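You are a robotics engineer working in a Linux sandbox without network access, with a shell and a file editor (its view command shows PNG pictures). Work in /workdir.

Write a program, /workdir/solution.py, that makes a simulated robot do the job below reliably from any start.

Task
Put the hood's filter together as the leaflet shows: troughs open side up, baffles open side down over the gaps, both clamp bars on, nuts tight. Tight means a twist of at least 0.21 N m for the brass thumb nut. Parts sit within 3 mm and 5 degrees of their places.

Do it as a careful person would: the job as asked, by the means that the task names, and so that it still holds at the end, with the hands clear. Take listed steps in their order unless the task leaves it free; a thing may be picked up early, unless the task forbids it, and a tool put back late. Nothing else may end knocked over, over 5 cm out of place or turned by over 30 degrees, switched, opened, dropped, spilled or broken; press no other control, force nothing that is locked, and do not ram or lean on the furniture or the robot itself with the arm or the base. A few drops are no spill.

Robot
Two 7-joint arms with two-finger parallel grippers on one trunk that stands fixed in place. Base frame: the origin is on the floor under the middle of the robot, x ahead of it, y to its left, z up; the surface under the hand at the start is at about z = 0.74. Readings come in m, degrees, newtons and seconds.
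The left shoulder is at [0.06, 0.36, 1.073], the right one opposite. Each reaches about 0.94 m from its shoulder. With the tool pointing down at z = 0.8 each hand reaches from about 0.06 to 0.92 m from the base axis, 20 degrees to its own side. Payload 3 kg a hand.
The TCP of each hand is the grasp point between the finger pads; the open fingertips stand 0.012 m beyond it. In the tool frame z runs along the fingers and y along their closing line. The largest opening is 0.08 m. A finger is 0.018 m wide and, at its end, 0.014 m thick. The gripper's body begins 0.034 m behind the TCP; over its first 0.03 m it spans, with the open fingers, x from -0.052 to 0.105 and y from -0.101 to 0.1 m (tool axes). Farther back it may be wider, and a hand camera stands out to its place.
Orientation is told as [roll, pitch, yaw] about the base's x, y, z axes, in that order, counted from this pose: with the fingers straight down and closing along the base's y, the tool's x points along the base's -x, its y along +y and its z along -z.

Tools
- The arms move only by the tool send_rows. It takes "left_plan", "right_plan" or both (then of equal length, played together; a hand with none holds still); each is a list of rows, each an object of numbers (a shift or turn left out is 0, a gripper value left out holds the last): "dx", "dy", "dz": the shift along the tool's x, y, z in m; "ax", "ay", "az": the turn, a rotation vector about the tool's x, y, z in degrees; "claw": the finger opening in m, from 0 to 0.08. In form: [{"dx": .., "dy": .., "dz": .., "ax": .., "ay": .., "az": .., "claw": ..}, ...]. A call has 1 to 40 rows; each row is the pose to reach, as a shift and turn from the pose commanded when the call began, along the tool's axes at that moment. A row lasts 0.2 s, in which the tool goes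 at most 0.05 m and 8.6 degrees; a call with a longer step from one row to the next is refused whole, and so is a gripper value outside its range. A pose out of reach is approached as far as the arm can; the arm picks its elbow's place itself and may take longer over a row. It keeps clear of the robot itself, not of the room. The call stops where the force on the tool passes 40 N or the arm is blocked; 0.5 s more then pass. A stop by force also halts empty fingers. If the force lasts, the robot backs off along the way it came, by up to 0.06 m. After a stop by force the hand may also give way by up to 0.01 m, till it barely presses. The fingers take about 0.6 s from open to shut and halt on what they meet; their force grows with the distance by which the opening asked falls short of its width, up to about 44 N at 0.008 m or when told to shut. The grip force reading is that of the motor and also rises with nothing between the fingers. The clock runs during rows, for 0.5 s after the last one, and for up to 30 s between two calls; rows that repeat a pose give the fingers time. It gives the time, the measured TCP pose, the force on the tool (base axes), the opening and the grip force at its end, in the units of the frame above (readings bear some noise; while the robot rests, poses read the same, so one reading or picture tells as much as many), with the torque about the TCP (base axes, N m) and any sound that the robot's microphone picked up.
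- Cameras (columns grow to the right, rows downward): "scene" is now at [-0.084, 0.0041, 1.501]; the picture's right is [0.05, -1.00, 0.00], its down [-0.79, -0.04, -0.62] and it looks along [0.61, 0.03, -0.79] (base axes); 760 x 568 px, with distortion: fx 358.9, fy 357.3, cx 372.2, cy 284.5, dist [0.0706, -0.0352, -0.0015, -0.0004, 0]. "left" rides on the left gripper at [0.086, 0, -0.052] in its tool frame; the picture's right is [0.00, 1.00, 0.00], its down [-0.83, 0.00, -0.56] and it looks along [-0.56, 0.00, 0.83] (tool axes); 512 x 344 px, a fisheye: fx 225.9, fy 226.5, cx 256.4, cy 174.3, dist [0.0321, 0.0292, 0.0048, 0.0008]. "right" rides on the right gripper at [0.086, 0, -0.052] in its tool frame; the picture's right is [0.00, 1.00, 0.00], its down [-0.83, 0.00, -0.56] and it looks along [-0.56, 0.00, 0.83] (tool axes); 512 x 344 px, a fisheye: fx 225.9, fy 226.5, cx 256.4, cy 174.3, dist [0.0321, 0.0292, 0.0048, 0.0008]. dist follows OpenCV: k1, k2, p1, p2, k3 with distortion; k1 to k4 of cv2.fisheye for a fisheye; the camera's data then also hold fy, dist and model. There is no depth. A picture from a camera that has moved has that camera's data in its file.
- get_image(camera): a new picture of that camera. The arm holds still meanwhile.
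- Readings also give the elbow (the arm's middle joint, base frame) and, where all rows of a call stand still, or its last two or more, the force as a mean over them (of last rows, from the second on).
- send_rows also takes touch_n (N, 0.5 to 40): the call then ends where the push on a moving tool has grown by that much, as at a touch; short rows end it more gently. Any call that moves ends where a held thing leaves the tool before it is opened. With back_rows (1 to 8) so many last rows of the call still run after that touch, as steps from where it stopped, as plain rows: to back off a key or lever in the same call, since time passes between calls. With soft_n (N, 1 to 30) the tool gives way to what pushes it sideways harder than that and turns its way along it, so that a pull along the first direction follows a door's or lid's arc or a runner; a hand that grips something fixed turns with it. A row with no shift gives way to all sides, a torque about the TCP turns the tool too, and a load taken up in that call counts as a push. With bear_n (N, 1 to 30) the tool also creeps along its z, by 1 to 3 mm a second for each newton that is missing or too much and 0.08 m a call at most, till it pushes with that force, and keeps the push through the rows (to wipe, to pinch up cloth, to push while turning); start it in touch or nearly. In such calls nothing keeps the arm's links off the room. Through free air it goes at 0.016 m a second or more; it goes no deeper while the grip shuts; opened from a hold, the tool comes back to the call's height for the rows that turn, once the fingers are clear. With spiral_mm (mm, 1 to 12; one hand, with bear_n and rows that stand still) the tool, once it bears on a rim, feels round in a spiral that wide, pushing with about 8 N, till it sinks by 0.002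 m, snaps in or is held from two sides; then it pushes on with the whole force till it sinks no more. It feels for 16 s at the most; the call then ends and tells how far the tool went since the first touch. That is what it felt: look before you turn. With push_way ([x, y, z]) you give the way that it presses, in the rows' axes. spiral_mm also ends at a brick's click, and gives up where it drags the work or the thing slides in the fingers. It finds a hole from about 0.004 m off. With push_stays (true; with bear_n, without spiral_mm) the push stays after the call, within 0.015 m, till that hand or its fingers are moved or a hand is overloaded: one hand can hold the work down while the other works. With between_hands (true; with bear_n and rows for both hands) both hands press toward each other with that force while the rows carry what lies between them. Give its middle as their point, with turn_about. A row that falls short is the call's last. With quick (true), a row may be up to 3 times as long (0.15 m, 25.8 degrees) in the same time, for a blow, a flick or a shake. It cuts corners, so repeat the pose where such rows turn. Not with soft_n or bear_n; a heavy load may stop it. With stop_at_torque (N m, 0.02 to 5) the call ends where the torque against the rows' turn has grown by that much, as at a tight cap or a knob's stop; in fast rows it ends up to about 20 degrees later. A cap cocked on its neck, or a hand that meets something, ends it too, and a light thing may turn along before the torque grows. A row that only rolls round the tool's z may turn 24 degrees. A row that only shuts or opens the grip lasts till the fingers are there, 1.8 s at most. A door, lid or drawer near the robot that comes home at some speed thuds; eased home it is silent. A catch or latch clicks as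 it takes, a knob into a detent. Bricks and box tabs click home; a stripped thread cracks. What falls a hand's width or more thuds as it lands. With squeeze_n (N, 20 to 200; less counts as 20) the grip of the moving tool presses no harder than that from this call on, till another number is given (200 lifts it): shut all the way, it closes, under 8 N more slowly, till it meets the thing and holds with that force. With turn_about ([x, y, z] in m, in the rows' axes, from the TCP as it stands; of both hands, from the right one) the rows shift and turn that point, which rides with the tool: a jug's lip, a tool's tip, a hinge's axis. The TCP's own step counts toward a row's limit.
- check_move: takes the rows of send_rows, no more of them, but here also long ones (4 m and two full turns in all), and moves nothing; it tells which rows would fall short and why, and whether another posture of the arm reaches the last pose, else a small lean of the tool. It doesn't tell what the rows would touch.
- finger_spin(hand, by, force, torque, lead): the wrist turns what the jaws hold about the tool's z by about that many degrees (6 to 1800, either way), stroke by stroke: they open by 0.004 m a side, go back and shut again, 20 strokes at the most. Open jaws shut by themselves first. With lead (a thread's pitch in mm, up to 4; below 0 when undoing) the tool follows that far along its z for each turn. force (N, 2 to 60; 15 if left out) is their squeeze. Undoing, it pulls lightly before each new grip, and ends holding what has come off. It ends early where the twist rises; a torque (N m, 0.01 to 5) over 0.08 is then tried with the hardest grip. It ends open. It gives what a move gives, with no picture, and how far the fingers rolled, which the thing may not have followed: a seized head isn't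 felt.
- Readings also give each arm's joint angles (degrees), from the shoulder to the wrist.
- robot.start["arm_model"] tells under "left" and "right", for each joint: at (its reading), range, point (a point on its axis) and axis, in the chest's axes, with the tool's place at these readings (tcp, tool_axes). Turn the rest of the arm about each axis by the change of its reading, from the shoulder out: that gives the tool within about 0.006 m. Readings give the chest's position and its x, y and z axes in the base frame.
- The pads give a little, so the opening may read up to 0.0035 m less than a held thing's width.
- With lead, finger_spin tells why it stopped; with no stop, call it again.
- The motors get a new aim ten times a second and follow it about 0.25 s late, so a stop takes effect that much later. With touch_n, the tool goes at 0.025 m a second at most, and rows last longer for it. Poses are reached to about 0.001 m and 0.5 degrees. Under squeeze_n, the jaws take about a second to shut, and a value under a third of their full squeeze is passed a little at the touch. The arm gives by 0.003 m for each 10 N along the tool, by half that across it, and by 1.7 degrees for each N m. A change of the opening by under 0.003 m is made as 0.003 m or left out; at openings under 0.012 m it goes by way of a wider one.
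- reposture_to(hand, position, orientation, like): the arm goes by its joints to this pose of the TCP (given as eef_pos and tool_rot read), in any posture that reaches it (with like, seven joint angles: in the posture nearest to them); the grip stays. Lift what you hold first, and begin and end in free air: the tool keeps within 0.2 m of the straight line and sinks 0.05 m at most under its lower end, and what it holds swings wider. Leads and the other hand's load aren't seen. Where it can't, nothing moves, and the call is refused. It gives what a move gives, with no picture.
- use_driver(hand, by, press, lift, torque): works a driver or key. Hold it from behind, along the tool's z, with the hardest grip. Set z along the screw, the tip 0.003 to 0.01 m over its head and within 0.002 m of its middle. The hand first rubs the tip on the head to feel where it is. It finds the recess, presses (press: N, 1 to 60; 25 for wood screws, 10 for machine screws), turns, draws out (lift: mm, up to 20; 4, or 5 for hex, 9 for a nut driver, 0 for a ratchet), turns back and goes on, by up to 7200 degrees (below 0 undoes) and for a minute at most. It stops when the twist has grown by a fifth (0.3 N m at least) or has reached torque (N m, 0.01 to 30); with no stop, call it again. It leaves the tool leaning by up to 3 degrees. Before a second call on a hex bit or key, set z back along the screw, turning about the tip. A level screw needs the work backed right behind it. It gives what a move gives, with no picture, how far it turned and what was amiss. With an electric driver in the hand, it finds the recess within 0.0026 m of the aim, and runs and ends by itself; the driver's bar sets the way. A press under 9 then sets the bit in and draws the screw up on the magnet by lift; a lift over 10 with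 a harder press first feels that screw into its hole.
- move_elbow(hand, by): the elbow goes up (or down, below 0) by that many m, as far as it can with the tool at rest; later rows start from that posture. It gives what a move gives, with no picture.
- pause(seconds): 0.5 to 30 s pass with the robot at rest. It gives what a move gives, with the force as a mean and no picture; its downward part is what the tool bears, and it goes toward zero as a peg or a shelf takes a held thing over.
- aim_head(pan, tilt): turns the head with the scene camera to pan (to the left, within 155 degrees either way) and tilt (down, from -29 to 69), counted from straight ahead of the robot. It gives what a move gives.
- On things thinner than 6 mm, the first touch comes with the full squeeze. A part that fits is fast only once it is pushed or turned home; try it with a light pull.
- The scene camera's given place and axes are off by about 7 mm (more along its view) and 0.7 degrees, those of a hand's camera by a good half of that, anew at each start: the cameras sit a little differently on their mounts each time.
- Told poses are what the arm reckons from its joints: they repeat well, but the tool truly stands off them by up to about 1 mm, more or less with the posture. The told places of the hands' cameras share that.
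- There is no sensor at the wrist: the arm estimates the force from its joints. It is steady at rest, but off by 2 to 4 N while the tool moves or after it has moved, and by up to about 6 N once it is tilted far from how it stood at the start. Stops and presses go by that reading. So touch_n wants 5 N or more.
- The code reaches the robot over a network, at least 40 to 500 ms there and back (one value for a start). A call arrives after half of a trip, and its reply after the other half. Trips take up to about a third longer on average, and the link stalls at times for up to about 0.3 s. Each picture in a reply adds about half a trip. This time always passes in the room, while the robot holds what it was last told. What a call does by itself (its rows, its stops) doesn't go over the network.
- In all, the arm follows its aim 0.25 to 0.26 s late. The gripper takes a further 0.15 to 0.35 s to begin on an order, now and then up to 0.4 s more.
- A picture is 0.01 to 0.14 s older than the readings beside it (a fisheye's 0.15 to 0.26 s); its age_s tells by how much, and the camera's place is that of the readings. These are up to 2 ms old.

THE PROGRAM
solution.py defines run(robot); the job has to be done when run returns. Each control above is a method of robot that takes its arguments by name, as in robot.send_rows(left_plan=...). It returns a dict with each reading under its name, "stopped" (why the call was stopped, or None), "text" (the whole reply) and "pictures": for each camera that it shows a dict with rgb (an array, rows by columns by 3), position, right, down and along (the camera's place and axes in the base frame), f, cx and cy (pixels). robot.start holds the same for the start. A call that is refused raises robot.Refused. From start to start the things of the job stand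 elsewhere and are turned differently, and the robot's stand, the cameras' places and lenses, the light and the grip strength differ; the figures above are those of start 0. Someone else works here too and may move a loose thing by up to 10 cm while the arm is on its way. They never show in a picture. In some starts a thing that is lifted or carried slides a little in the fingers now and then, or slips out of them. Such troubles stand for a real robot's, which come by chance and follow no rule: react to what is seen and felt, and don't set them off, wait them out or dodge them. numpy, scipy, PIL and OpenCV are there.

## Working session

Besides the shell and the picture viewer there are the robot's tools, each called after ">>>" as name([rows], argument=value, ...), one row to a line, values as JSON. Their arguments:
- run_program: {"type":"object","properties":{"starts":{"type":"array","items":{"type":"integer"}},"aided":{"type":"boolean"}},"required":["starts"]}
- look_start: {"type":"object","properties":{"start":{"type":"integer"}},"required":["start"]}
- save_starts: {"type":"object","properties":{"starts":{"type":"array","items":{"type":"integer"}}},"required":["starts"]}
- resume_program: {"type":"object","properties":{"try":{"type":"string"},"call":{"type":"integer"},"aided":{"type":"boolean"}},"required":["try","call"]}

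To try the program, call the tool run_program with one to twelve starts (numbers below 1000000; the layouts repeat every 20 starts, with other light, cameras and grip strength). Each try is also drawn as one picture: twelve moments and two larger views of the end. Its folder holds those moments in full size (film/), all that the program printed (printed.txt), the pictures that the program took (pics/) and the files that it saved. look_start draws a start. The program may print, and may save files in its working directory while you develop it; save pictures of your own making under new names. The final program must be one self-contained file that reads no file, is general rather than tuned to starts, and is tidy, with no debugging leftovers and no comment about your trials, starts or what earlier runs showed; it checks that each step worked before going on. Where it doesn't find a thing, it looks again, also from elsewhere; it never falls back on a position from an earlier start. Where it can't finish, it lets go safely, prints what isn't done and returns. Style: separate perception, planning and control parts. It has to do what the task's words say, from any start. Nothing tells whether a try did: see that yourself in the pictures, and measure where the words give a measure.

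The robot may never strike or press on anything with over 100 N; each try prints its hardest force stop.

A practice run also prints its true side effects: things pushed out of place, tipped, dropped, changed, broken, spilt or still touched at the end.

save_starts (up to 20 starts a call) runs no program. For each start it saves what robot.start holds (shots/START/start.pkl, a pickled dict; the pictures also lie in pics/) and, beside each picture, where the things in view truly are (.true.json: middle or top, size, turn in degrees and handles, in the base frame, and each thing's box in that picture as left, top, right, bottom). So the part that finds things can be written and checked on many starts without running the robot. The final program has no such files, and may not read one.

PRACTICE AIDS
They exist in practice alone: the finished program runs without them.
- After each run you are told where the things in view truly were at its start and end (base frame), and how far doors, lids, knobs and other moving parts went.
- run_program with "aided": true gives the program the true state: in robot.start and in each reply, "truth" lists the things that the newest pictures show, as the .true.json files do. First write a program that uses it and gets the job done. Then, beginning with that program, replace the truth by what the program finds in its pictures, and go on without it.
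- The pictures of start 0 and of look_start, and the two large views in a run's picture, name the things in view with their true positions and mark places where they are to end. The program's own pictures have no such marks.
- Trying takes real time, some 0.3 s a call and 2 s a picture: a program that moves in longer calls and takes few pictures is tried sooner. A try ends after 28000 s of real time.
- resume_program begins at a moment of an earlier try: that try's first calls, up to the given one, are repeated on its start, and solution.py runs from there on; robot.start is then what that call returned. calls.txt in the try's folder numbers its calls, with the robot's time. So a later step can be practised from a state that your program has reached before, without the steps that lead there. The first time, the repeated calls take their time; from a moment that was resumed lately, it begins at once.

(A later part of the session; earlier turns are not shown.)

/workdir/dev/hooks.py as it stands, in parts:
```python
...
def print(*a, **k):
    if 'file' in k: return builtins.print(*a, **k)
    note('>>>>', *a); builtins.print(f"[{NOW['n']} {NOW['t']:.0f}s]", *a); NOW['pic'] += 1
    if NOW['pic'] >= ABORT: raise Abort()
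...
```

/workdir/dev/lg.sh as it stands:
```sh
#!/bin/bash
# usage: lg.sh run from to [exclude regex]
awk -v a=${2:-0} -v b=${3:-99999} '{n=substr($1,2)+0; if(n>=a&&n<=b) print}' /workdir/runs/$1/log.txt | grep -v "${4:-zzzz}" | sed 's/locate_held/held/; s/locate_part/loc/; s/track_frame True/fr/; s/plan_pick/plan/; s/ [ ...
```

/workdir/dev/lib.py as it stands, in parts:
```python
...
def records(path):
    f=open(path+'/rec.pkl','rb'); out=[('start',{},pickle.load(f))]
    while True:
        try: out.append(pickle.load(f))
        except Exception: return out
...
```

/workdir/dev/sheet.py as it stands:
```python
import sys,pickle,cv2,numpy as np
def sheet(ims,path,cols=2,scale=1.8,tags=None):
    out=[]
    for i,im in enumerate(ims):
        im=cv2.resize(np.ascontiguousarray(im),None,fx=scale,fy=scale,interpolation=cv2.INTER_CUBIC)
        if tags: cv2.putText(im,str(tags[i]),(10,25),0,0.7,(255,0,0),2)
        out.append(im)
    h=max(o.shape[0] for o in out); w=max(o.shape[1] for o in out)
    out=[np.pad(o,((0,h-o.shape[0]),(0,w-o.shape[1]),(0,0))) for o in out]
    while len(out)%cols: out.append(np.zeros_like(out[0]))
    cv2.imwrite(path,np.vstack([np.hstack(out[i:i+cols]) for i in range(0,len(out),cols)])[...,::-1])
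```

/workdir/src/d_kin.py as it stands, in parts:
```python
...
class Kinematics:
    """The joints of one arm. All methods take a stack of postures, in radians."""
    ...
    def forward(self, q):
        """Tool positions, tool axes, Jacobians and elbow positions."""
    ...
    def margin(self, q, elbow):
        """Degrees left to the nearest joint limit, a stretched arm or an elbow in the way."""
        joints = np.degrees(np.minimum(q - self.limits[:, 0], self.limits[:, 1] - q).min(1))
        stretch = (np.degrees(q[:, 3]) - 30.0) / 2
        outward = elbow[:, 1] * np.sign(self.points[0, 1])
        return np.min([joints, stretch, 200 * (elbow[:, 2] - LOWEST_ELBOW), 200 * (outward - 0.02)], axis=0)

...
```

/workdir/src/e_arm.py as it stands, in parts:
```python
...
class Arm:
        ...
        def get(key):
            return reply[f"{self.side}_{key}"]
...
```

```bash
cd /workdir && sed -n 1,200p src/d_kin.py | head -140; dev/lg.sh 014_start0 290 345
```

```text
# ======================================================================================
# Planning: postures and paths
# ======================================================================================

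ROW_SHIFT, ROW_TURN = 0.045, 8.0            # longest step from one row to the next
YAW_MIDDLE = {"left": -70.0, "right": 70.0}  # middle of each wrist's range of yaw
LOWEST_ELBOW = 1.12
GOOD_MARGIN, LEAST_MARGIN, MOST_LEGS = 8.0, 2.0, 4

Leg = namedtuple("Leg", "swing count last margin posture")


def split_yaw(side, R):
    """A tool orientation as a yaw within the wrist's range and the lean that remains."""
    upright = Pose(R=R @ TOOL_DOWN)
    yaw = YAW_MIDDLE[side] + wrap(upright.yaw - YAW_MIDDLE[side])
    return yaw, turn_vector(about("z", -yaw) @ upright.R)


def interpolate(side, start, goals, shift=ROW_SHIFT, degrees=ROW_TURN):
    """Poses along straight lines through the goals, turning the way the wrist allows."""
    poses = []
    for goal in goals:
        (yaw0, lean0), (yaw1, lean1) = split_yaw(side, start.R), split_yaw(side, goal.R)
        swing = math.hypot(yaw1 - yaw0, math.degrees(np.linalg.norm(lean1 - lean0)))
        count = max(1, math.ceil(max(np.linalg.norm(goal.p - start.p) / shift, swing / degrees)))
        for k in np.arange(1, count + 1) / count:
            R = about("z", yaw0 + k * (yaw1 - yaw0)) @ turn(lean0 + k * (lean1 - lean0))
            poses.append(Pose(start.p + k * (goal.p - start.p), R @ TOOL_DOWN))
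        start = goal
    return poses


class Kinematics:
    """The joints of one arm. All methods take a stack of postures, in radians."""

    def __init__(self, start, side):
        model, chest = start["arm_model"][side], np.array(start["chest axes"]).T
        origin = np.array(start["chest position"])
        self.side = side
        self.zero = np.radians(model["at"])
        self.limits = np.radians(model["range"])
        self.points = np.array(model["point"]) @ chest.T + origin
        self.axes = unit(np.array(model["axis"]) @ chest.T)
        self.tool = Pose(chest @ model["tcp"] + origin, chest @ np.array(model["tool_axes"]).T)
        self.cross = np.array([np.cross(np.eye(3), axis) for axis in self.axes])

    def forward(self, q):
        """Tool positions, tool axes, Jacobians and elbow positions."""
        R, t = np.tile(np.eye(3), (len(q), 1, 1)), np.zeros((len(q), 3))
        points, axes = [], []
        for point, axis, K, angle in zip(self.points, self.axes, self.cross, (q - self.zero).T):
            points.append(R @ point + t)
            axes.append(R @ axis)
            angle = angle[:, None, None]
            R = R @ (np.eye(3) + np.sin(angle) * K + (1 - np.cos(angle)) * (K @ K))
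            t = points[-1] - R @ point
        p, points, axes = R @ self.tool.p + t, np.stack(points, 1), np.stack(axes, 1)
        jacobian = np.concatenate([np.cross(axes, p[:, None] - points), axes], 2)
        return p, R @ self.tool.R, jacobian.transpose(0, 2, 1), points[:, 3]

    def follow(self, q, pose, rounds=2):
        """The least joint motion that brings the tool to a nearby pose, and its margin."""
        for _ in range(rounds):
            p, R, J, elbow = self.forward(q)
            spin = 0.5 * np.cross(R.transpose(0, 2, 1), pose.R.T).sum(1)
            error = np.concatenate([pose.p - p, spin], 1)
            JT = J.transpose(0, 2, 1)
            step = (JT @ np.linalg.solve(J @ JT + 2e-5 * np.eye(6), error[..., None]))[..., 0]
            q = q + step / np.maximum(1, np.abs(step).max(1, keepdims=True) / 0.4)
        return q, np.where(np.linalg.norm(error[:, :3], axis=1) > 0.004, -30.0, self.margin(q, elbow))

    def margin(self, q, elbow):
        """Degrees left to the nearest joint limit, a stretched arm or an elbow in the way."""
        joints = np.degrees(np.minimum(q - self.limits[:, 0], self.limits[:, 1] - q).min(1))
        stretch = (np.degrees(q[:, 3]) - 30.0) / 2
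        outward = elbow[:, 1] * np.sign(self.points[0, 1])
        return np.min([joints, stretch, 200 * (elbow[:, 2] - LOWEST_ELBOW), 200 * (outward - 0.02)], axis=0)

    def track(self, q, poses):
        """The postures while the tool runs through the poses, and their smallest margins so far."""
        steps = [(q, np.full(len(q), 90.0))]
        for pose in poses:
            steps.append(self.follow(steps[-1][0], pose))
        postures, margins = map(np.array, zip(*steps))
        return postures, np.minimum.accumulate(margins)

    def swivels(self, q, stride=0.16, count=22):
        """Postures with the same tool pose as q, in order; also the index of q among them."""
        p, R, J, elbow = self.forward(q[None])
        pose, way = Pose(p[0], R[0]), np.linalg.svd(J[0])[2][-1]
        least = min(1.0, self.margin(q[None], elbow)[0])
        ends, ways = np.array([q, q]), np.array([way, -way])
        sides, alive = ([], []), np.array([True, True])
        for _ in range(count):
            ends, margins = self.follow(ends + stride * ways, pose)
            alive &= margins > least
            if not alive.any():
                break
            for k in np.flatnonzero(alive):
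                sides[k].append(ends[k])
            null = np.linalg.svd(self.forward(ends)[2])[2][:, -1]
            ways = null * np.sign((null * ways).sum(1, keepdims=True))
        return np.array(sides[1][::-1] + [q] + sides[0]), len(sides[1])

    def leg(self, q, poses, then, may_split):
        """The next leg of a path: a swing of the elbow, then as many poses as that allows.

        The poses in then follow without another swing."""
        family, here = q[None], 0
        postures, margins = self.track(family, poses + then)
        if margins[-1, 0] < GOOD_MARGIN:
            family, here = self.swivels(q)
            postures, margins = self.track(family, poses + then)
        effort = 0.12 * np.abs(np.arange(len(family)) - here)
        best, count = np.argmax(np.minimum(margins[-1], GOOD_MARGIN + 4) - effort), len(poses)
        reach = (margins[1:count + 1] > LEAST_MARGIN + 1).sum(0)
        last = not (may_split and margins[-1, best] < LEAST_MARGIN + 2 and reach.any())
        if not last:
            best = np.argmax((reach > 0) * (reach + 9 - effort))
            count = reach[best]
        stops = np.linspace(here, best, math.ceil(abs(best - here) / 6) + 1)[1:].round().astype(int)
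        return Leg(family[stops], count, last, margins[-1 if last else count, best], postures[count, best])

    def route(self, q, start, goals, then):
        """The smallest margin on the way through the goals and then on, and the posture at the goals' end."""
        poses, then = interpolate(self.side, start, goals), interpolate(self.side, goals[-1], then)
        margin = 90.0
        for k in range(MOST_LEGS):
            leg = self.leg(q, poses, then, k < MOST_LEGS - 1)
            margin, q, poses = min(margin, leg.margin), leg.posture, poses[leg.count:]
            if leg.last:
                break
        return margin, q
[292] fr n2 (542.1,26.4,740.2|-.3,.3,5.2) sup .68|.61|.69/397 err -.9,-.6,.2 /.2 T0,761
[292] held bar (-.5,.1,9.1|-.3,.1,-.2) err -.6,.2,.0 /-.0 T0,795 sup .76|.76|.76/109,.76|.76|.76/109
[295] lower far bar 1.0 rest (-.2,-.0,-1.0,.1,-.0,.1) w .0228 F [2.0, -.5, -1.2]
[296] grip .034 -> .0338 at (636.0,33.9,779.5|-.0,.1,94.9)
[298] grip .013 -> .0129 at (635.8,34.8,839.0|-.0,.1,94.9)
[301] feel_top far bar True excess .0
[301] ==== far nut
[305] find_leaflet (142.7,-22.4,.6|.3,-.3,-11.2)
[305] take_overview (152.2,-24.3,.6|.3,-.3,-10.7) draw 7
[305] survey nut0.76(.32,.45) nut0.62(.33,.39) shift [-5.  5.  0.]
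[305] plan left nut (317.5,447.5,768.5|.0,.0,-60.0) cost 0 lean None to (636.1,35.2,795.1|-.3,.3,5.2)
[310] loc nut n1 (343.7,391.0,755.2|.0,-.1,.0) sup .61|.61|.75/77 err 1.7,-4.0,-3.8 /-19.0 T0,759
[310] plan left nut (343.7,391.0,763.7|.0,.0,-60.0) cost 0 lean None to (636.1,35.2,795.1|.3,-.3,-174.8)
[311] REFUSED reposture_to it found no way there; nothing moved
[314] loc nut n2 (342.7,395.0,759.0|.0,.0,.0) sup .62|.65|.71/151 err .7,-.0,.0 /-19.0 T0,759
[314] plan left nut (342.7,395.0,767.5|.0,.0,-60.0) cost 0 lean None to (636.1,35.2,795.1|-.3,.3,5.2)
[315] REFUSED reposture_to it found no way there; nothing moved
[317]    send_rows left hand out of reach, approached as far as the arm can: row 1 (row 1: the arm would meet the robot's body; short by .018 m and .0 degrees)
[317] move fell short (-.5,.6,-18.8,.2,-.1,.0) {'claw': .04} q [60.0, -6.0, -79.0, 174.0, -37.0, 10.0, -42.0]
[317] >>>> Trying again: the fingers do not get down beside the nut.
[318] ==== far nut
[319] REFUSED reposture_to it found no way there; nothing moved
[322] find_leaflet (142.7,-22.4,.6|.3,-.3,-11.2)
[322] take_overview (152.2,-24.3,.6|.3,-.3,-10.7) draw 7
[322] survey nut0.56(.33,.39) nut0.51(.33,.44) shift [-5.  5.  0.]
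[322] plan left nut (327.5,395.0,768.5|.0,.0,-60.0) cost 0 lean None to (636.1,35.2,795.1|.3,-.3,-174.8)
[326] loc nut n1 (334.5,444.7,754.4|-2.7,18.7,91.5) sup .84|.84|.83/57 err .5,-3.3,-4.6 /29.9 T0,759
[326] plan left nut (334.5,444.7,762.9|.0,.0,-60.0) cost 0 lean None to (636.1,35.2,795.1|-.3,.3,5.2)
[327] REFUSED reposture_to it found no way there; nothing moved
[330] loc nut n2 (334.0,448.3,759.2|1.7,2.8,-88.1) sup .67|.65|.62/139 err -.0,.3,.2 /29.8 T0,759
[330] plan left nut (334.0,448.3,767.7|.0,.0,-60.0) cost 0 lean None to (636.1,35.2,795.1|-.3,.3,5.2)
[331] REFUSED reposture_to it found no way there; nothing moved
[333]    send_rows left hand out of reach, approached as far as the arm can: row 1 (row 1: joint 4 at its end (1 is at the shoulder); short by .016 m and .0 degrees)
[333] move fell short (.2,.1,-16.3,-.4,.1,.0) {'claw': .04} q [54.0, -4.0, -81.0, 174.0, -30.0, 7.0, -57.0]
[333] >>>> Trying again: the fingers do not get down beside the nut.
[334] ==== far nut
[335] REFUSED reposture_to it found no way there; nothing moved
[338] find_leaflet (142.7,-22.4,.6|.3,-.3,-11.2)
[338] take_overview (152.2,-24.3,.6|.3,-.3,-10.7) draw 7
[338] survey nut0.55(.33,.39) nut0.51(.33,.44) shift [-5.  5.  0.]
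[338] plan left nut (327.5,395.0,768.5|.0,.0,-60.0) cost 0 lean None to (636.1,35.2,795.1|.3,-.3,-174.8)
[343] loc nut n1 (333.9,445.0,754.0|-8.7,13.0,50.1) sup .84|.84|.85/58 err -.1,-3.0,-5.0 /-10.9 T0,759
[343] plan left nut (333.9,445.0,762.5|.0,.0,-60.0) cost 0 lean None to (636.1,35.2,795.1|-.3,.3,5.2)
[344] REFUSED reposture_to it found no way there; nothing moved
```

```bash
cd /workdir && cat dev/lib.py dev/v.py; ls runs/014_start0 runs/014_start0/film | head -40
```

```text
import sys,pickle,json,time,glob; sys.path.insert(0,'dev')
from sheet import sheet
import os
for f in ('a_head','b_shapes','c_see','c_find','c_world','d_kin','d_plan','e_arm','f_job'):
    if os.path.exists(f'src/{f}.py'): exec(compile(open(f'src/{f}.py').read(),f'src/{f}.py','exec'))
CAM=Pose((0.086,0,-0.052),np.array([[0,1,0],[-.8256,0,-.5643],[-.5643,0,.8256]]).T)
def tool_of(r,side):
    s=r.get('state')
    if s: return Pose(s[side+'_eef_pos'],Rotation.from_euler('xyz',s[side+'_tool_rot'],degrees=True).as_matrix()@TOOL_DOWN),s[side+'_width']
    return told_camera(r['pictures'][side])@CAM.inv(),0.08
def scene(d): return Picture(d,told_camera(d))
def pic(r,side,mount=Pose()):
    if side=='scene': return scene(r['pictures'][side])
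    t,w=tool_of(r,side); return Picture(r['pictures'][side],t@CAM@mount,t,w)
def truths(r,n): return [t for t in r['truth'] if t['name'].split()[-1]==n]
def tpose(t):
    n=t['name'].split()[-1]; c=t['centre']
    return Pose.flat(c[0],c[1],TABLE if n=='frame' else c[2],t['yaw']+(0 if n in('bar','nut') else 90))
def draw(p,items,scale=2,things=(),gamma=.8):
    im=cv2.resize((255*(p.data['rgb']/255.)**gamma).astype(np.uint8),None,fx=scale,fy=scale,interpolation=cv2.INTER_CUBIC)
    for shape,pose in items:
        e=Edges(p,shape,pose,[x for x in things if x[1] is not pose],4)
        if not e.count: continue
        _,w=e.match(np.zeros(6),1.0)
        for u,k in zip(e.at,w): cv2.circle(im,tuple(np.round((u+.5)*scale-.5).astype(int)),1,(0,255,0) if k>.5 else (255,255,0) if k>.2 else (255,0,0),-1)
    return im[::-1,::-1] if p.fisheye else im
def fmt(pose): 
    e=Rotation.from_matrix(pose.R).as_euler('xyz',degrees=True); return f'({pose.p[0]*1000:.1f},{pose.p[1]*1000:.1f},{pose.p[2]*1000:.1f} | {e[0]:.1f},{e[1]:.1f},{e[2]:.2f})'
def records(path):
    f=open(path+'/rec.pkl','rb'); out=[('start',{},pickle.load(f))]
    while True:
        try: out.append(pickle.load(f))
        except Exception: return out
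def rpic(R,n,mount=Pose()):
    name,k,r=R[n]; side=k['camera']
    if side=='scene': return scene(r['pictures'][side])
    r['state']=R[n-1][2]; return pic(r,side,mount)
def pose_of(txt):
    a,b=txt.strip('()').split('|'); return Pose(np.array(eval(a))/1000,Rotation.from_euler('xyz',eval(b),degrees=True).as_matrix())
import re
def mounts(path):
    m=re.findall(r'calibrate mount (\S+)',open(path+'/log.txt').read()); return {'right':pose_of(m[0]),'left':pose_of(m[-1])}
from lib import *
# usage: v.py run out scale n[:shape:hold] ...
path='runs/'+sys.argv[1]; R=records(path); M=mounts(path); ims=[]; L=open(path+'/log.txt').read()
SH={'trough':TROUGH,'baffle':BAFFLE,'bar':BAR,'nut':NUT}
for n in map(int,sys.argv[3:]):
    p=rpic(R,n,M.get(R[n][1]['camera'],Pose())); it=[]
    for m in re.findall(rf'\[{n} \d+s\] locate_held (\w+) (\(\S+\))',L): h=pose_of(m[1]); it.append((SH[m[0]],p.tool@Pose(h.p,h.R@TOOL_DOWN)))
    for m in re.findall(rf'\[{n} \d+s\] locate_part (\w+) n\d (\(\S+\))',L)[-2:]: it.append((SH[m[0]],pose_of(m[1])))
    for m in re.findall(rf'\[{n} \d+s\] track_frame \w+ n\d (\(\S+\))',L): it.append((FRAME,pose_of(m)))
    ims.append(draw(p,it,2,it))
sheet(ims,'tmp/a.png',scale=float(sys.argv[2]),tags=sys.argv[3:])
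runs/014_start0:
calls.txt
film
film.png
log.txt
pics
printed.txt
rec.pkl
solution.py
states.txt

runs/014_start0/film:
00_0s.png
01_31s.png
02_53s.png
03_86s.png
04_111s.png
05_155s.png
06_197s.png
07_277s.png
08_347s.png
09_469s.png
10_515s.png
11_577s.png
```

```bash
cd /workdir && cat > dev/t30.py <<'E'
from lib import *
R=records('runs/'+sys.argv[1]); side=sys.argv[4] if len(sys.argv)>4 else 'left'
K=Kinematics(R[0][2],side); print(np.degrees(K.limits).round().tolist())
for n in range(int(sys.argv[2]),int(sys.argv[3])):
    name,k,r=R[n]
    if r=='refused': print(n,name,'REFUSED',np.round(k.get('position'),3),np.round(k.get('orientation')),np.round(k.get('like'))); continue
    if name in('get_image','pause','aim_head'): continue
    q=np.radians(r[side+'_joint angles']); p,_,_,e=K.forward(q[None])
    print(n,name,len(k.get(side+'_plan',[])),r[side+'_eef_pos'],r[side+'_tool_rot'],r[side+'_joint angles'],r[side+'_elbow'],'m %.1f'%K.margin(q[None],e)[0])
E
python dev/t30.py 014_start0 301 335
```

```text
[[-164.0, 164.0], [-99.0, 99.0], [-164.0, 164.0], [6.0, 174.0], [-164.0, 164.0], [-33.0, 179.0], [-209.0, 119.0]]
301 send_rows 0 [0.4213, 0.5591, 0.9804] [-0.2, -0.3, 0.0] [-5.4, -17.2, -24.0, 150.5, -9.3, 45.5, -22.0] [0.036, 0.3908, 1.3971] m 23.5
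302 reposture_to 0 [0.421, 0.5591, 0.9805] [-0.2, -0.3, 0.0] [-5.4, -17.2, -24.0, 150.5, -9.3, 45.5, -22.0] [0.036, 0.3908, 1.3971] m 23.5
303 send_rows 0 [0.421, 0.5589, 0.9805] [-0.2, -0.3, 0.0] [-5.4, -17.2, -24.0, 150.5, -9.3, 45.5, -21.9] [0.0349, 0.3911, 1.397] m 23.5
306 reposture_to 0 [0.421, 0.5588, 0.9807] [-0.1, -0.4, 0.1] [25.1, -26.5, -54.8, 149.5, -28.2, 49.8, -7.7] [-0.001, 0.463, 1.377] m 24.5
307 reposture_to 0 [0.4212, 0.5586, 0.9809] [0.1, -0.5, 0.1] [43.1, -46.5, -70.5, 147.0, -50.0, 63.1, 8.3] [-0.04, 0.5609, 1.3109] m 27.0
308 send_rows 8 [0.3472, 0.4642, 0.8639] [-0.4, 0.0, -60.2] [38.2, -32.1, -74.2, 168.3, -57.9, 37.1, -41.4] [-0.0082, 0.514, 1.3529] m 5.7
311 reposture_to REFUSED [0.347 0.464 0.864] [ -0.  -0. -60.] [ 46. -59. -86. 166. -77.  62. -31.]
312 send_rows 2 [0.3438, 0.3912, 0.8235] [0.3, 0.1, -59.9] [51.6, -10.2, -72.1, 173.1, -45.6, 13.8, -35.5] [0.1021, 0.433, 1.3889] m 0.9
315 reposture_to REFUSED [0.344 0.392 0.824] [  0.   0. -60.] [ 63. -27. -91. 170. -71.  29. -19.]
316 send_rows 1 [0.3425, 0.395, 0.8267] [-0.1, -0.1, -60.0] [49.4, -12.5, -71.6, 173.0, -46.9, 16.1, -36.0] [0.092, 0.4431, 1.3869] m 1.0
317 send_rows 1 [0.3435, 0.3948, 0.8143] [-0.2, -0.1, -60.0] [60.5, -6.1, -79.4, 173.5, -36.9, 9.7, -42.3] [0.122, 0.4159, 1.3889] m 0.5
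318 send_rows 1 [0.3427, 0.3952, 0.8294] [-0.1, -0.1, -60.0] [47.8, -13.6, -70.2, 173.0, -47.9, 17.3, -35.3] [0.0858, 0.4471, 1.3871] m 1.0
319 reposture_to REFUSED [0.343 0.395 0.829] [ -0.  -0. -60.] [ 60. -38. -90. 169. -76.  39. -18.]
320 send_rows 8 [0.4208, 0.5594, 0.9808] [-0.1, 0.2, 0.1] [27.5, -27.7, -57.0, 148.9, -30.0, 51.3, -6.3] [-0.003, 0.4711, 1.3739] m 25.1
323 reposture_to 0 [0.4209, 0.5594, 0.9808] [0.1, 0.0, 0.0] [46.0, -51.7, -72.1, 146.1, -53.9, 67.7, 11.0] [-0.0451, 0.582, 1.2889] m 27.9
324 send_rows 8 [0.3566, 0.4124, 0.8643] [-0.3, 0.0, -60.2] [43.0, -28.1, -68.2, 169.9, -52.9, 33.3, -34.9] [0.023, 0.4989, 1.366] m 4.1
327 reposture_to REFUSED [0.357 0.412 0.865] [ -0.   0. -60.] [ 55. -59. -85. 167. -77.  61. -21.]
328 send_rows 2 [0.3356, 0.4443, 0.823] [-0.3, -0.1, -60.0] [43.9, -10.6, -74.8, 172.5, -44.0, 14.6, -47.5] [0.0889, 0.443, 1.388] m 1.5
331 reposture_to REFUSED [0.336 0.444 0.823] [ -0.   0. -60.] [ 54. -28. -92. 169. -71.  30. -30.]
332 send_rows 1 [0.3331, 0.4485, 0.8272] [0.1, -0.3, -60.0] [39.6, -12.6, -72.8, 172.7, -47.5, 16.0, -46.4] [0.075, 0.4492, 1.3869] m 1.3
333 send_rows 1 [0.334, 0.4485, 0.812] [0.4, 0.1, -60.0] [53.8, -3.7, -81.3, 173.8, -30.5, 7.3, -57.1] [0.1209, 0.4141, 1.389] m 0.2
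334 send_rows 1 [0.3334, 0.4485, 0.8297] [0.4, 0.2, -60.0] [36.5, -12.8, -69.2, 172.8, -47.6, 16.5, -45.8] [0.073, 0.447, 1.3879] m 1.2
```

```bash
cd /workdir && cat > dev/t31.py <<'E'
from lib import *
acc=[];ref=[]
for d in sorted(glob.glob('runs/01[1-4]*')):
    try: R=records(d)
    except Exception as e: continue
    for n,(name,k,r) in enumerate(R):
        if name=='reposture_to': (ref if r=='refused' else acc).append((d[5:],n,k['hand'],np.round(k['like']).tolist(),np.round(k['position'],2).tolist()))
print(len(acc),len(ref))
for x in sorted(acc,key=lambda x:-x[3][3])[:8]: print('acc',x)
for x in ref: print('ref',x)
E
python dev/t31.py; dev/lg.sh 014_start1 20 112 'grip'
```

```text
135 21
acc ('013_start0', 530, 'right', [-44.0, -75.0, 87.0, 174.0, 85.0, 76.0, -128.0], [0.31, -0.31, 0.86])
acc ('013_start0', 593, 'right', [-45.0, -76.0, 87.0, 174.0, 85.0, 77.0, -132.0], [0.32, -0.31, 0.86])
acc ('014_start0', 187, 'right', [-44.0, -75.0, 87.0, 174.0, 85.0, 76.0, -128.0], [0.31, -0.31, 0.86])
acc ('014_start13', 253, 'right', [142.0, 51.0, -88.0, 172.0, 85.0, 51.0, 60.0], [0.3, -0.25, 0.83])
acc ('014_start0', 199, 'right', [-57.0, -19.0, 85.0, 170.0, 60.0, 23.0, -121.0], [0.35, -0.3, 0.83])
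acc ('013_start0', 542, 'right', [-59.0, -22.0, 87.0, 169.0, 62.0, 24.0, -124.0], [0.35, -0.31, 0.83])
acc ('013_start0', 606, 'right', [-59.0, -23.0, 87.0, 169.0, 65.0, 26.0, -127.0], [0.35, -0.31, 0.83])
acc ('013_start13', 167, 'right', [-47.0, -54.0, 83.0, 169.0, 76.0, 55.0, -127.0], [0.34, -0.29, 0.86])
ref ('013_start13', 138, 'left', [-95.0, 21.0, 85.0, 165.0, -60.0, 24.0, -40.0], [0.38, 0.33, 0.83])
ref ('014_start0', 311, 'left', [46.0, -59.0, -86.0, 166.0, -77.0, 62.0, -31.0], [0.35, 0.46, 0.86])
ref ('014_start0', 315, 'left', [63.0, -27.0, -91.0, 170.0, -71.0, 29.0, -19.0], [0.34, 0.39, 0.82])
ref ('014_start0', 319, 'left', [60.0, -38.0, -90.0, 169.0, -76.0, 39.0, -18.0], [0.34, 0.4, 0.83])
ref ('014_start0', 327, 'left', [55.0, -59.0, -85.0, 167.0, -77.0, 61.0, -21.0], [0.36, 0.41, 0.86])
ref ('014_start0', 331, 'left', [54.0, -28.0, -92.0, 169.0, -71.0, 30.0, -30.0], [0.34, 0.44, 0.82])
ref ('014_start0', 335, 'left', [49.0, -36.0, -90.0, 169.0, -76.0, 38.0, -28.0], [0.33, 0.45, 0.83])
ref ('014_start0', 344, 'left', [55.0, -58.0, -85.0, 166.0, -77.0, 60.0, -21.0], [0.36, 0.41, 0.86])
ref ('014_start0', 348, 'left', [53.0, -25.0, -91.0, 169.0, -70.0, 26.0, -31.0], [0.33, 0.44, 0.82])
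ref ('014_start0', 352, 'left', [50.0, -39.0, -91.0, 169.0, -77.0, 40.0, -28.0], [0.33, 0.45, 0.83])
ref ('014_start0', 361, 'left', [55.0, -59.0, -85.0, 167.0, -77.0, 61.0, -21.0], [0.36, 0.41, 0.86])
ref ('014_start0', 365, 'left', [60.0, -25.0, -87.0, 170.0, -67.0, 27.0, 8.0], [0.34, 0.39, 0.83])
ref ('014_start0', 369, 'left', [60.0, -38.0, -90.0, 169.0, -76.0, 39.0, 13.0], [0.34, 0.4, 0.83])
ref ('014_start0', 377, 'left', [55.0, -58.0, -85.0, 167.0, -77.0, 60.0, -20.0], [0.36, 0.41, 0.86])
ref ('014_start0', 381, 'left', [60.0, -24.0, -87.0, 170.0, -67.0, 26.0, 8.0], [0.34, 0.4, 0.83])
ref ('014_start0', 385, 'left', [59.0, -37.0, -90.0, 169.0, -76.0, 39.0, 12.0], [0.34, 0.4, 0.83])
ref ('014_start0', 393, 'left', [55.0, -59.0, -85.0, 167.0, -78.0, 61.0, -20.0], [0.36, 0.41, 0.86])
ref ('014_start0', 397, 'left', [54.0, -24.0, -91.0, 169.0, -68.0, 25.0, -31.0], [0.34, 0.44, 0.82])
ref ('014_start1', 97, 'right', [-117.0, 41.0, 99.0, 167.0, -68.0, 44.0, -58.0], [0.37, -0.36, 0.86])
ref ('014_start13', 67, 'left', [-96.0, 36.0, 84.0, 163.0, -74.0, 38.0, -31.0], [0.38, 0.32, 0.83])
ref ('014_start13', 75, 'left', [-95.0, 18.0, 86.0, 166.0, -54.0, 22.0, -44.0], [0.38, 0.32, 0.83])
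[24] calibrate mount (3.5,-.0,5.7|.6,.4,.1) frame (643.6,34.4,740.0|.0,.0,.1) worst 1.0 sup [.84, .84, .84] err .6,.4,-.0 /.1 T0,761
[28] find_leaflet (155.0,-19.9,.0|.0,.0,1.9)
[28] take_overview (158.4,-19.8,.0|-.0,.0,2.0) draw 4
[28] survey baf0.99(.52,-.32) baf0.99(.61,-.35) tro0.96(.60,.37) tro0.96(.44,.42) baf0.91(.40,-.34) tro0.90(.68,.32) baf0.73(.73,-.36) bar0.85(.47,.03) bar0.83(.42,.03) nut0.87(.51,.23) nut0
[28] ==== trough 1
[28] plan left trough (602.5,375.0,767.5|.0,.0,-81.0) cost 0 lean None to (643.7,-25.6,758.5|.0,.0,.1)
[31] loc trough n1 (607.4,384.1,759.0|.0,.0,-83.0) sup .76|.76|.50/132 err .4,3.1,.0 /-.0 T0,759
[31] loc baffle n1 (603.7,409.6,760.0|.0,.0,-83.6) sup .71|.71|.92/102 err 84.7,722.6,.0 /1.4 T0,760
[31] >>>> Trying again: what looked like a trough is a baffle.
[31] ==== trough 1
[31] plan left trough (680.0,322.5,767.5|.0,.0,-90.0) cost 0 lean None to (643.7,-25.6,758.5|.0,.0,.1)
[34] loc trough n1 (685.4,331.1,759.0|.0,.0,-92.3) sup .89|.89|.81/132 err .4,1.1,.0 /-.3 T0,759
[34] loc baffle n1 (685.8,358.5,759.3|-2.7,1.4,-92.7) sup .74|.74|.93/100 err 166.8,671.5,-.7 /-7.6 T0,760
[34] plan left trough (685.4,331.1,766.5|.0,.0,-92.3) cost 0 lean None to (643.7,-25.6,758.5|.0,.0,.1)
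[37] loc trough n2 (685.6,330.9,759.0|.0,.0,-92.2) sup .86|.86|.80/264 err .6,.9,.0 /-.2 T0,759
[37] loc baffle n2 (685.8,348.7,758.9|-1.8,6.9,-93.8) sup .64|.64|.96/243 err 166.8,661.7,-1.1 /-8.7 T0,760
[37] plan left trough (685.6,330.9,766.5|.0,.0,-92.2) cost 0 lean None to (643.7,-25.6,758.5|.0,.0,.1)
[43] held trough (-.3,.4,6.1|-.3,-.2,.4) err .4,.8,.4 /-.3 T0,759 sup .77|.77|.82/123,.78|.78|.82/123
[47] fr n1 (644.0,34.9,739.6|-.1,-.1,-.0) sup .73|.73|.75/177 err 1.0,.9,-.4 /-.0 T0,761
[47] held trough (-.3,.4,6.1|-.3,-.2,.4) err .8,.4,.5 /-.4 T0,811 sup .76|.76|.93/41,.76|.76|.93/41
[50] fr n2 (644.0,34.9,739.4|-.0,-.1,.0) sup .54|.60|.48/401 err 1.0,.9,-.6 /.0 T0,761
[53] lower trough 1 1.0 rest (-.4,-.1,-1.0,.1,.1,-.0) w .0416 F [-.7, 1.0, .3]
[59] feel_top trough 1 True excess .4
[59] ==== trough 2
[59] plan left trough (442.5,422.5,767.5|.0,.0,24.0) cost 0 lean None to (644.0,34.9,757.9|-.0,-.1,.0)
[62] loc trough n1 (454.9,431.8,759.0|.0,.0,24.0) sup .83|.83|.88/132 err -.1,-.2,.0 /-.0 T0,759
[62] loc baffle n1 (448.9,422.6,744.5|-.5,2.6,23.7) sup .47|.47|.42/138 err -70.1,735.6,-15.5 /18.7 T0,760
[62] plan left trough (454.9,431.8,766.5|.0,.0,24.0) cost 0 lean None to (644.0,34.9,757.9|-.0,-.1,.0)
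[65] loc trough n2 (455.0,432.2,759.0|.0,.0,24.0) sup .78|.79|.85/264 err .0,.2,.0 /-.0 T0,759
[65] loc baffle n2 (437.0,423.9,759.3|-1.7,6.1,22.7) sup .53|.57|.58/268 err -82.0,736.9,-.7 /17.8 T0,760
[65] plan left trough (455.0,432.2,766.5|.0,.0,24.0) cost 0 lean None to (644.0,34.9,757.9|-.0,-.1,.0)
[71] held trough (.0,.3,6.7|-.0,-.3,-.1) err .0,.3,.5 /-.0 T0,759 sup .74|.74|.88/124,.74|.74|.88/124
[75] fr n1 (644.2,34.4,739.3|.2,.2,.2) sup .71|.71|.78/163 err 1.2,.4,-.7 /.2 T0,761
[75] held trough (.0,.3,6.7|-.0,-.3,-.1) err .5,.7,1.1 /.3 T1,810 sup .73|.73|.87/40,.74|.74|.87/40
[78] fr n2 (644.1,34.4,739.4|.2,.3,.2) sup .53|.65|.44/384 err 1.1,.4,-.6 /.2 T0,761
[81] lower trough 2 1.2 rest (-.6,-.2,-1.3,-.3,-.2,-.0) w .0416 F [1.0, 1.6, .5]
[87] feel_top trough 2 True excess .3
[87] ==== trough 3
[87] plan right baffle (725.7,-375.5,766.5|.0,.0,93.0) cost 0 lean None to (631.0,94.4,758.2|.2,.3,.2)
[91] loc trough n1 (742.0,-372.0,753.4|-19.7,.4,-86.0) sup .60|.60|.04/127 err 97.0,-345.0,2.4 /4.1 T0,751
[91] loc baffle n1 (740.4,-366.4,755.3|-14.7,-.4,-86.3) sup .72|.72|.57/127 err -.6,.6,1.3 /-.4 T18,754
[91] >>>> Trying again: what looked like a trough is a baffle.
[91] ==== trough 3
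[91] plan right baffle (400.2,-355.2,766.5|.0,.0,102.0) cost 0 lean None to (631.0,94.4,758.2|.2,.3,.2)
[96] loc trough n1 (396.6,-359.6,764.8|-3.0,-.6,-78.1) sup .50|.50|.45/132 err -248.4,-332.6,13.8 /11.9 T0,751
[96] loc baffle n1 (396.8,-342.9,757.4|-3.3,.1,-77.7) sup .65|.65|.63/138 err -2.2,-.9,3.4 /-.7 T18,754
[96] >>>> Trying again: what looked like a trough is a baffle.
[96] ==== trough 3
[96] plan right baffle (605.7,-363.0,766.5|.0,.0,93.0) cost 0 lean None to (631.0,94.4,758.2|.2,.3,.2)
[97] REFUSED reposture_to it found no way there; nothing moved
[100] loc trough n1 (602.9,-326.2,756.9|-3.9,7.8,-83.5) sup .52|.52|.46/131 err -42.1,-299.2,5.9 /6.7 T0,751
[100] loc baffle n1 (604.4,-350.2,760.0|.0,.0,-86.3) sup .80|.80|.95/138 err -.6,-.2,.0 /-.3 T0,760
[100] >>>> Trying again: what looked like a trough is a baffle.
[100] ==== trough 3
[100] plan right baffle (521.4,-327.9,766.5|.0,.0,96.0) cost 0 lean None to (631.0,94.4,758.2|.2,.3,.2)
[104] loc trough n1 (517.2,-329.4,765.8|-18.6,-.4,-85.5) sup .65|.65|.53/129 err -127.8,-302.4,14.8 /4.4 T0,751
[104] loc baffle n1 (517.9,-313.0,758.7|-2.9,.7,-85.2) sup .79|.79|.94/138 err -1.1,.0,-1.3 /-.2 T0,760
[104] >>>> Trying again: what looked like a trough is a baffle.
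[104] ==== trough 3
[104] plan right baffle (741.8,-353.2,763.5|-14.7,-.4,-86.3) cost 0 lean None to (631.0,94.3,759.3|.2,.3,.2)
[109] loc trough n1 (748.7,-349.8,767.0|.0,.0,-86.2) sup .70|.70|.42/128 err 103.7,-322.8,16.0 /3.8 T0,751
[109] loc baffle n1 (740.1,-366.5,751.9|-15.8,-1.7,-85.4) sup .70|.70|.77/138 err -.9,.5,-2.1 /.4 T18,754
[109] >>>> Trying again: what looked like a trough is a baffle.
```

```bash
cd /workdir && dev/lg.sh 014_start16 365 470 'grip\|find_leaf\|take_over'
```

```text
[369] fr n1 (628.5,37.1,739.8|-.2,-.4,3.3) sup .74|.74|.70/249 err .5,1.1,-.2 /.3 T0,761
[372] fr n2 (628.5,37.2,739.7|-.2,-.4,3.3) sup .77|.81|.76/493 err .5,1.2,-.3 /.3 T0,761
[372] find_nut_on far nut True (-1.2,-.5,-5.3,.8,.9,-.0) drop 2.0 sup .70|.65|.68/155 err -.2,.2,1.1 /2.3 T0,781
[375]    finger_spin fingers rolled: 720.0 / strokes: 6
[381] fr n1 (628.4,37.4,739.6|-.1,-.4,3.2) sup .75|.75|.71/239 err .4,1.4,-.4 /.2 T0,761
[384] fr n2 (628.4,37.5,739.5|-.2,-.4,3.2) sup .77|.80|.76/481 err .4,1.5,-.5 /.2 T0,761
[384] find_nut_on far nut True (-1.0,-.5,-5.5,.7,1.4,-.0) drop 2.9 sup .70|.67|.67/156 err -.1,.3,.8 /6.2 T0,781
[387]    finger_spin fingers rolled: 720.0 / strokes: 6
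[393] fr n1 (627.7,38.0,739.6|-.2,-.3,2.8) sup .76|.76|.73/235 err 1.7,1.0,-.4 /-.3 T0,761
[396] fr n2 (627.4,38.0,739.5|-.2,-.4,2.8) sup .77|.80|.76/483 err 1.4,1.0,-.5 /-.2 T0,761
[396] find_nut_on far nut True (-1.2,-.5,-5.3,.3,1.7,.0) drop 3.4 sup .71|.68|.67/155 err -.3,.1,.9 /7.8 T0,781
[399]    finger_spin fingers rolled: 720.0 / strokes: 5
[405] fr n1 (626.3,38.7,739.4|-.1,-.3,2.0) sup .76|.76|.72/242 err 1.3,.7,-.6 /-.0 T0,761
[408] fr n2 (626.3,38.8,739.4|-.1,-.3,2.0) sup .78|.80|.76/484 err 1.3,.8,-.6 /-.0 T0,761
[408] find_nut_on far nut True (-.7,-.2,-5.7,.6,.5,-.0) drop 2.5 sup .69|.67|.64/155 err .4,.8,.3 /10.0 T0,781
[408] >>>> Trying again: the far nut does not come tight.
[408] ==== far nut
[411] fr n1 (626.4,38.7,739.6|-.2,-.2,1.9) sup .76|.76|.72/263 err 1.4,.7,-.4 /-.1 T0,761
[414] fr n2 (626.1,38.8,739.5|-.2,-.4,2.0) sup .77|.81|.75/507 err 1.1,.8,-.5 /-.0 T0,761
[414] find_nut_on far nut True (-1.5,-.6,-4.8,.1,1.6,-.0) drop .0 sup .68|.67|.67/155 err -.7,.5,1.3 /10.0 T0,781
[417]    finger_spin fingers rolled: 360.0 / strokes: 3
[423] fr n1 (626.0,40.1,739.6|-.2,-.4,2.1) sup .76|.76|.72/239 err 1.0,1.1,-.4 /.1 T0,761
[426] fr n2 (625.8,40.0,739.5|-.2,-.4,2.1) sup .78|.80|.76/480 err .8,1.0,-.5 /.1 T0,761
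[426] find_nut_on far nut True (-1.4,-.8,-5.1,-.2,1.2,.0) drop 3.7 sup .69|.68|.68/155 err .1,.8,1.0 /10.1 T0,781
[429]    finger_spin fingers rolled: 1080.0 / strokes: 7
[435] fr n1 (623.5,41.0,739.8|-.2,-.3,.9) sup .77|.77|.73/241 err 1.5,1.0,-.2 /-.1 T0,761
[438] fr n2 (623.0,41.2,739.7|-.2,-.4,.9) sup .78|.80|.77/482 err 1.0,1.2,-.3 /-.1 T0,761
[438] find_nut_on far nut True (-1.5,-.4,-5.0,.5,2.0,.0) drop 3.4 sup .70|.70|.67/155 err -.8,.4,1.4 /11.9 T0,781
[441]    finger_spin fingers rolled: 265.0 / strokes: 4 / stopped: the twist at the wrist rose to the torque asked for
[446] fr n1 (623.5,41.4,739.7|-.1,-.2,.6) sup .77|.77|.73/239 err 1.5,.4,-.3 /-.4 T0,761
[449] fr n2 (623.3,41.5,739.6|-.2,-.3,.7) sup .79|.82|.78/481 err 1.3,.5,-.4 /-.3 T0,761
[449] find_nut_on far nut True (-1.5,-.7,-5.1,.5,1.4,.0) drop 3.6 sup .69|.68|.67/155 err -.3,.1,1.0 /15.7 T0,781
[449] ==== near nut
[452] survey nut0.95(.44,.41) nut0.85(.75,.04) nut0.43(.33,-.16) nut0.43(.33,-.41) shift [-23.   7.   0.]
[452] plan left nut (741.8,40.7,769.5|.0,26.0,-150.0) cost 28 lean 26.0 to (671.8,256.6,769.0|.0,26.0,-150.0)
[458] >>>> Trying again: the nut is not where it was seen.
[458] ==== near nut
[461] survey nut0.94(.44,.40) nut0.84(.75,.04) shift [-23.   7.   0.]
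[461] plan left nut (741.8,40.7,769.5|.0,26.0,-150.0) cost 28 lean 26.0 to (671.8,256.6,769.0|.0,26.0,-150.0)
[467] >>>> Trying again: the nut is not where it was seen.
[467] ==== near nut
[470] survey nut0.94(.44,.40) nut0.84(.75,.04) nut0.42(.33,-.33) shift [-23.   7.   0.]
[470] plan left nut (741.8,40.7,769.5|.0,26.0,-150.0) cost 28 lean 26.0 to (671.8,256.6,769.0|.0,26.0,-150.0)
```

```bash
cd /workdir && dev/lg.sh 014_start4 212 262 'grip\|find_leaf\|take_over\|loc trough\|locate_part trough'
```

```text
[214] loc baffle n1 (766.3,-359.4,748.0|.0,.0,85.5) sup .82|.82|.91/129 err .3,.6,.0 /.5 T0,748
[214] plan right baffle (765.3,-372.4,755.5|.0,.0,85.5) cost 0 lean None to (628.3,-109.9,765.2|.1,-.3,.2)
[217] loc baffle n2 (766.2,-359.6,748.0|.0,.0,85.3) sup .72|.66|.89/307 err .2,.4,.0 /.3 T0,748
[217] plan right baffle (765.1,-372.6,755.5|.0,.0,85.3) cost 0 lean None to (628.3,-109.9,765.2|.1,-.3,.2)
[221] >>>> Trying again: the fingers do not get down beside the baffle.
[222] ==== baffle 4
[222] plan right baffle (765.1,-372.6,755.5|.0,.0,85.3) cost 0 lean None to (628.3,-109.9,765.2|.1,-.3,.2)
[225] loc baffle n1 (766.2,-359.6,748.0|.0,.0,85.3) sup .81|.81|.93/138 err .2,.4,.0 /.3 T0,748
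[225] plan right baffle (765.1,-372.6,755.5|.0,.0,85.3) cost 0 lean None to (628.3,-109.9,765.2|.1,-.3,.2)
[228] loc baffle n2 (766.1,-359.6,748.0|.0,.0,85.3) sup .73|.66|.94/316 err .1,.4,.0 /.3 T0,748
[228] plan right baffle (765.0,-372.5,755.5|.0,.0,85.3) cost 0 lean None to (628.3,-109.9,765.2|.1,-.3,.2)
[232] >>>> Trying again: the fingers do not get down beside the baffle.
[233] ==== baffle 4
[233] plan right baffle (763.2,-394.4,755.5|.0,.0,85.3) cost 6 lean None to (606.3,-109.9,765.1|.1,-.3,.2)
[236] loc baffle n1 (766.2,-359.3,748.0|.0,.0,85.3) sup .82|.82|.94/138 err .2,.7,.0 /.3 T0,748
[236] plan right baffle (763.3,-394.2,755.5|.0,.0,85.3) cost 6 lean None to (606.3,-109.9,765.1|.1,-.3,.2)
[239] loc baffle n2 (766.0,-359.3,748.0|.0,.0,85.3) sup .72|.65|.94/316 err -.0,.7,.0 /.3 T0,748
[239] plan right baffle (763.1,-394.2,755.5|.0,.0,85.3) cost 6 lean None to (606.3,-109.9,765.1|.1,-.3,.2)
[243] >>>> Trying again: the fingers do not get down beside the baffle.
[244] ==== baffle 4
[244] plan right baffle (763.1,-394.2,755.5|.0,.0,85.3) cost 6 lean None to (606.3,-109.9,765.1|.1,-.3,.2)
[247] loc baffle n1 (766.1,-359.2,748.0|.0,.0,85.3) sup .83|.83|.91/127 err .1,.8,.0 /.3 T0,748
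[247] plan right baffle (763.2,-394.1,755.5|.0,.0,85.3) cost 6 lean None to (606.3,-109.9,765.1|.1,-.3,.2)
[250] loc baffle n2 (766.0,-359.1,748.0|.0,.0,85.3) sup .71|.64|.93/316 err .0,.9,.0 /.3 T0,748
[250] plan right baffle (763.2,-394.0,755.5|.0,.0,85.3) cost 6 lean None to (606.3,-109.9,765.1|.1,-.3,.2)
[254] >>>> Trying again: the fingers do not get down beside the baffle.
[255] ==== baffle 4
[255] plan right baffle (767.1,-346.1,755.5|.0,.0,-94.7) cost 0 lean None to (628.3,-109.9,765.2|.1,-.3,.2)
[259] loc baffle n1 (765.3,-360.5,744.5|-2.5,2.0,85.5) sup .83|.83|.87/138 err -.7,-.5,-3.5 /.5 T0,748
[259] plan right baffle (765.9,-347.1,756.0|2.5,-2.0,-94.5) cost 0 lean None to (628.3,-109.9,769.6|.1,-.3,.2)
[262] loc baffle n2 (765.9,-360.3,748.0|.0,.0,85.2) sup .66|.61|.84/316 err -.1,-.3,.0 /.2 T0,748
[262] plan right baffle (767.0,-347.3,755.5|.0,.0,-94.8) cost 0 lean None to (628.3,-109.9,765.2|.1,-.3,.2)
```

```bash
cd /workdir && dev/lg.sh 014_start16 330 368 'grip\|find_leaf\|take_over' ; python dev/v.py 014_start4 0.6 214 217 259 262; python dev/t30.py 014_start4 218 222 right | cut -c1-100
```

```text
[330] ==== far nut
[333] fr n1 (628.9,35.5,740.0|-.1,-.5,2.9) sup .74|.74|.69/259 err .9,.5,-.0 /-.1 T0,761
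[336] fr n2 (629.4,35.3,739.7|.1,-.4,3.1) sup .76|.79|.74/506 err 1.4,.3,-.3 /.1 T0,761
[336] find_nut_on far nut True (-.5,.3,-.2,-.3,1.1,.0) drop .0 sup .67|.64|.66/155 err 1.4,.6,.3 /-35.9 T0,787
[339]    finger_spin fingers rolled: 360.0 / strokes: 3
[345] fr n1 (628.7,35.9,739.9|-.1,-.5,3.0) sup .74|.74|.71/265 err .7,.9,-.1 /-.0 T0,761
[348] fr n2 (629.0,36.0,739.8|-.2,-.5,2.9) sup .77|.81|.76/506 err 1.0,1.0,-.2 /-.1 T0,761
[348] find_nut_on far nut True (-.9,-.4,-.7,-.6,1.6,-.0) drop .3 sup .71|.67|.69/155 err .6,.5,.8 /-36.1 T0,786
[351]    finger_spin fingers rolled: 1080.0 / strokes: 7
[357] fr n1 (629.0,36.0,740.0|-.1,-.5,3.0) sup .74|.74|.71/259 err 1.0,1.0,-.0 /.0 T0,761
[360] fr n2 (629.0,36.1,739.8|-.1,-.5,3.0) sup .76|.80|.74/504 err 1.0,1.1,-.2 /-.0 T0,761
[360] find_nut_on far nut True (-1.4,-.2,-3.2,-.3,1.8,-.0) drop 1.5 sup .71|.69|.69/155 err .1,.8,1.4 /-35.0 T0,783
[363]    finger_spin fingers rolled: 1140.0 / strokes: 7
[[-164.0, 164.0], [-99.0, 99.0], [-164.0, 164.0], [6.0, 174.0], [-164.0, 164.0], [-33.0, 179.0], [-2
218 send_rows 1 [0.7648, -0.3726, 0.815] [-0.1, 0.0, 85.6] [-5.6, 46.3, 5.5, 88.3, -5.6, 45.6, -83.4
219 send_rows 1 [0.7655, -0.372, 0.7842] [0.0, 0.0, 85.1] [-5.4, 49.8, 5.3, 87.1, -5.9, 43.3, -82.7]
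220 send_rows 1 [0.765, -0.3721, 0.7642] [0.2, 0.0, 85.0] [-5.3, 52.2, 5.2, 86.0, -6.1, 42.2, -82.6]
221 send_rows 1 [0.7654, -0.3721, 0.7642] [0.2, 0.0, 85.0] [-5.4, 52.3, 5.3, 85.8, -6.2, 42.3, -82.6
```

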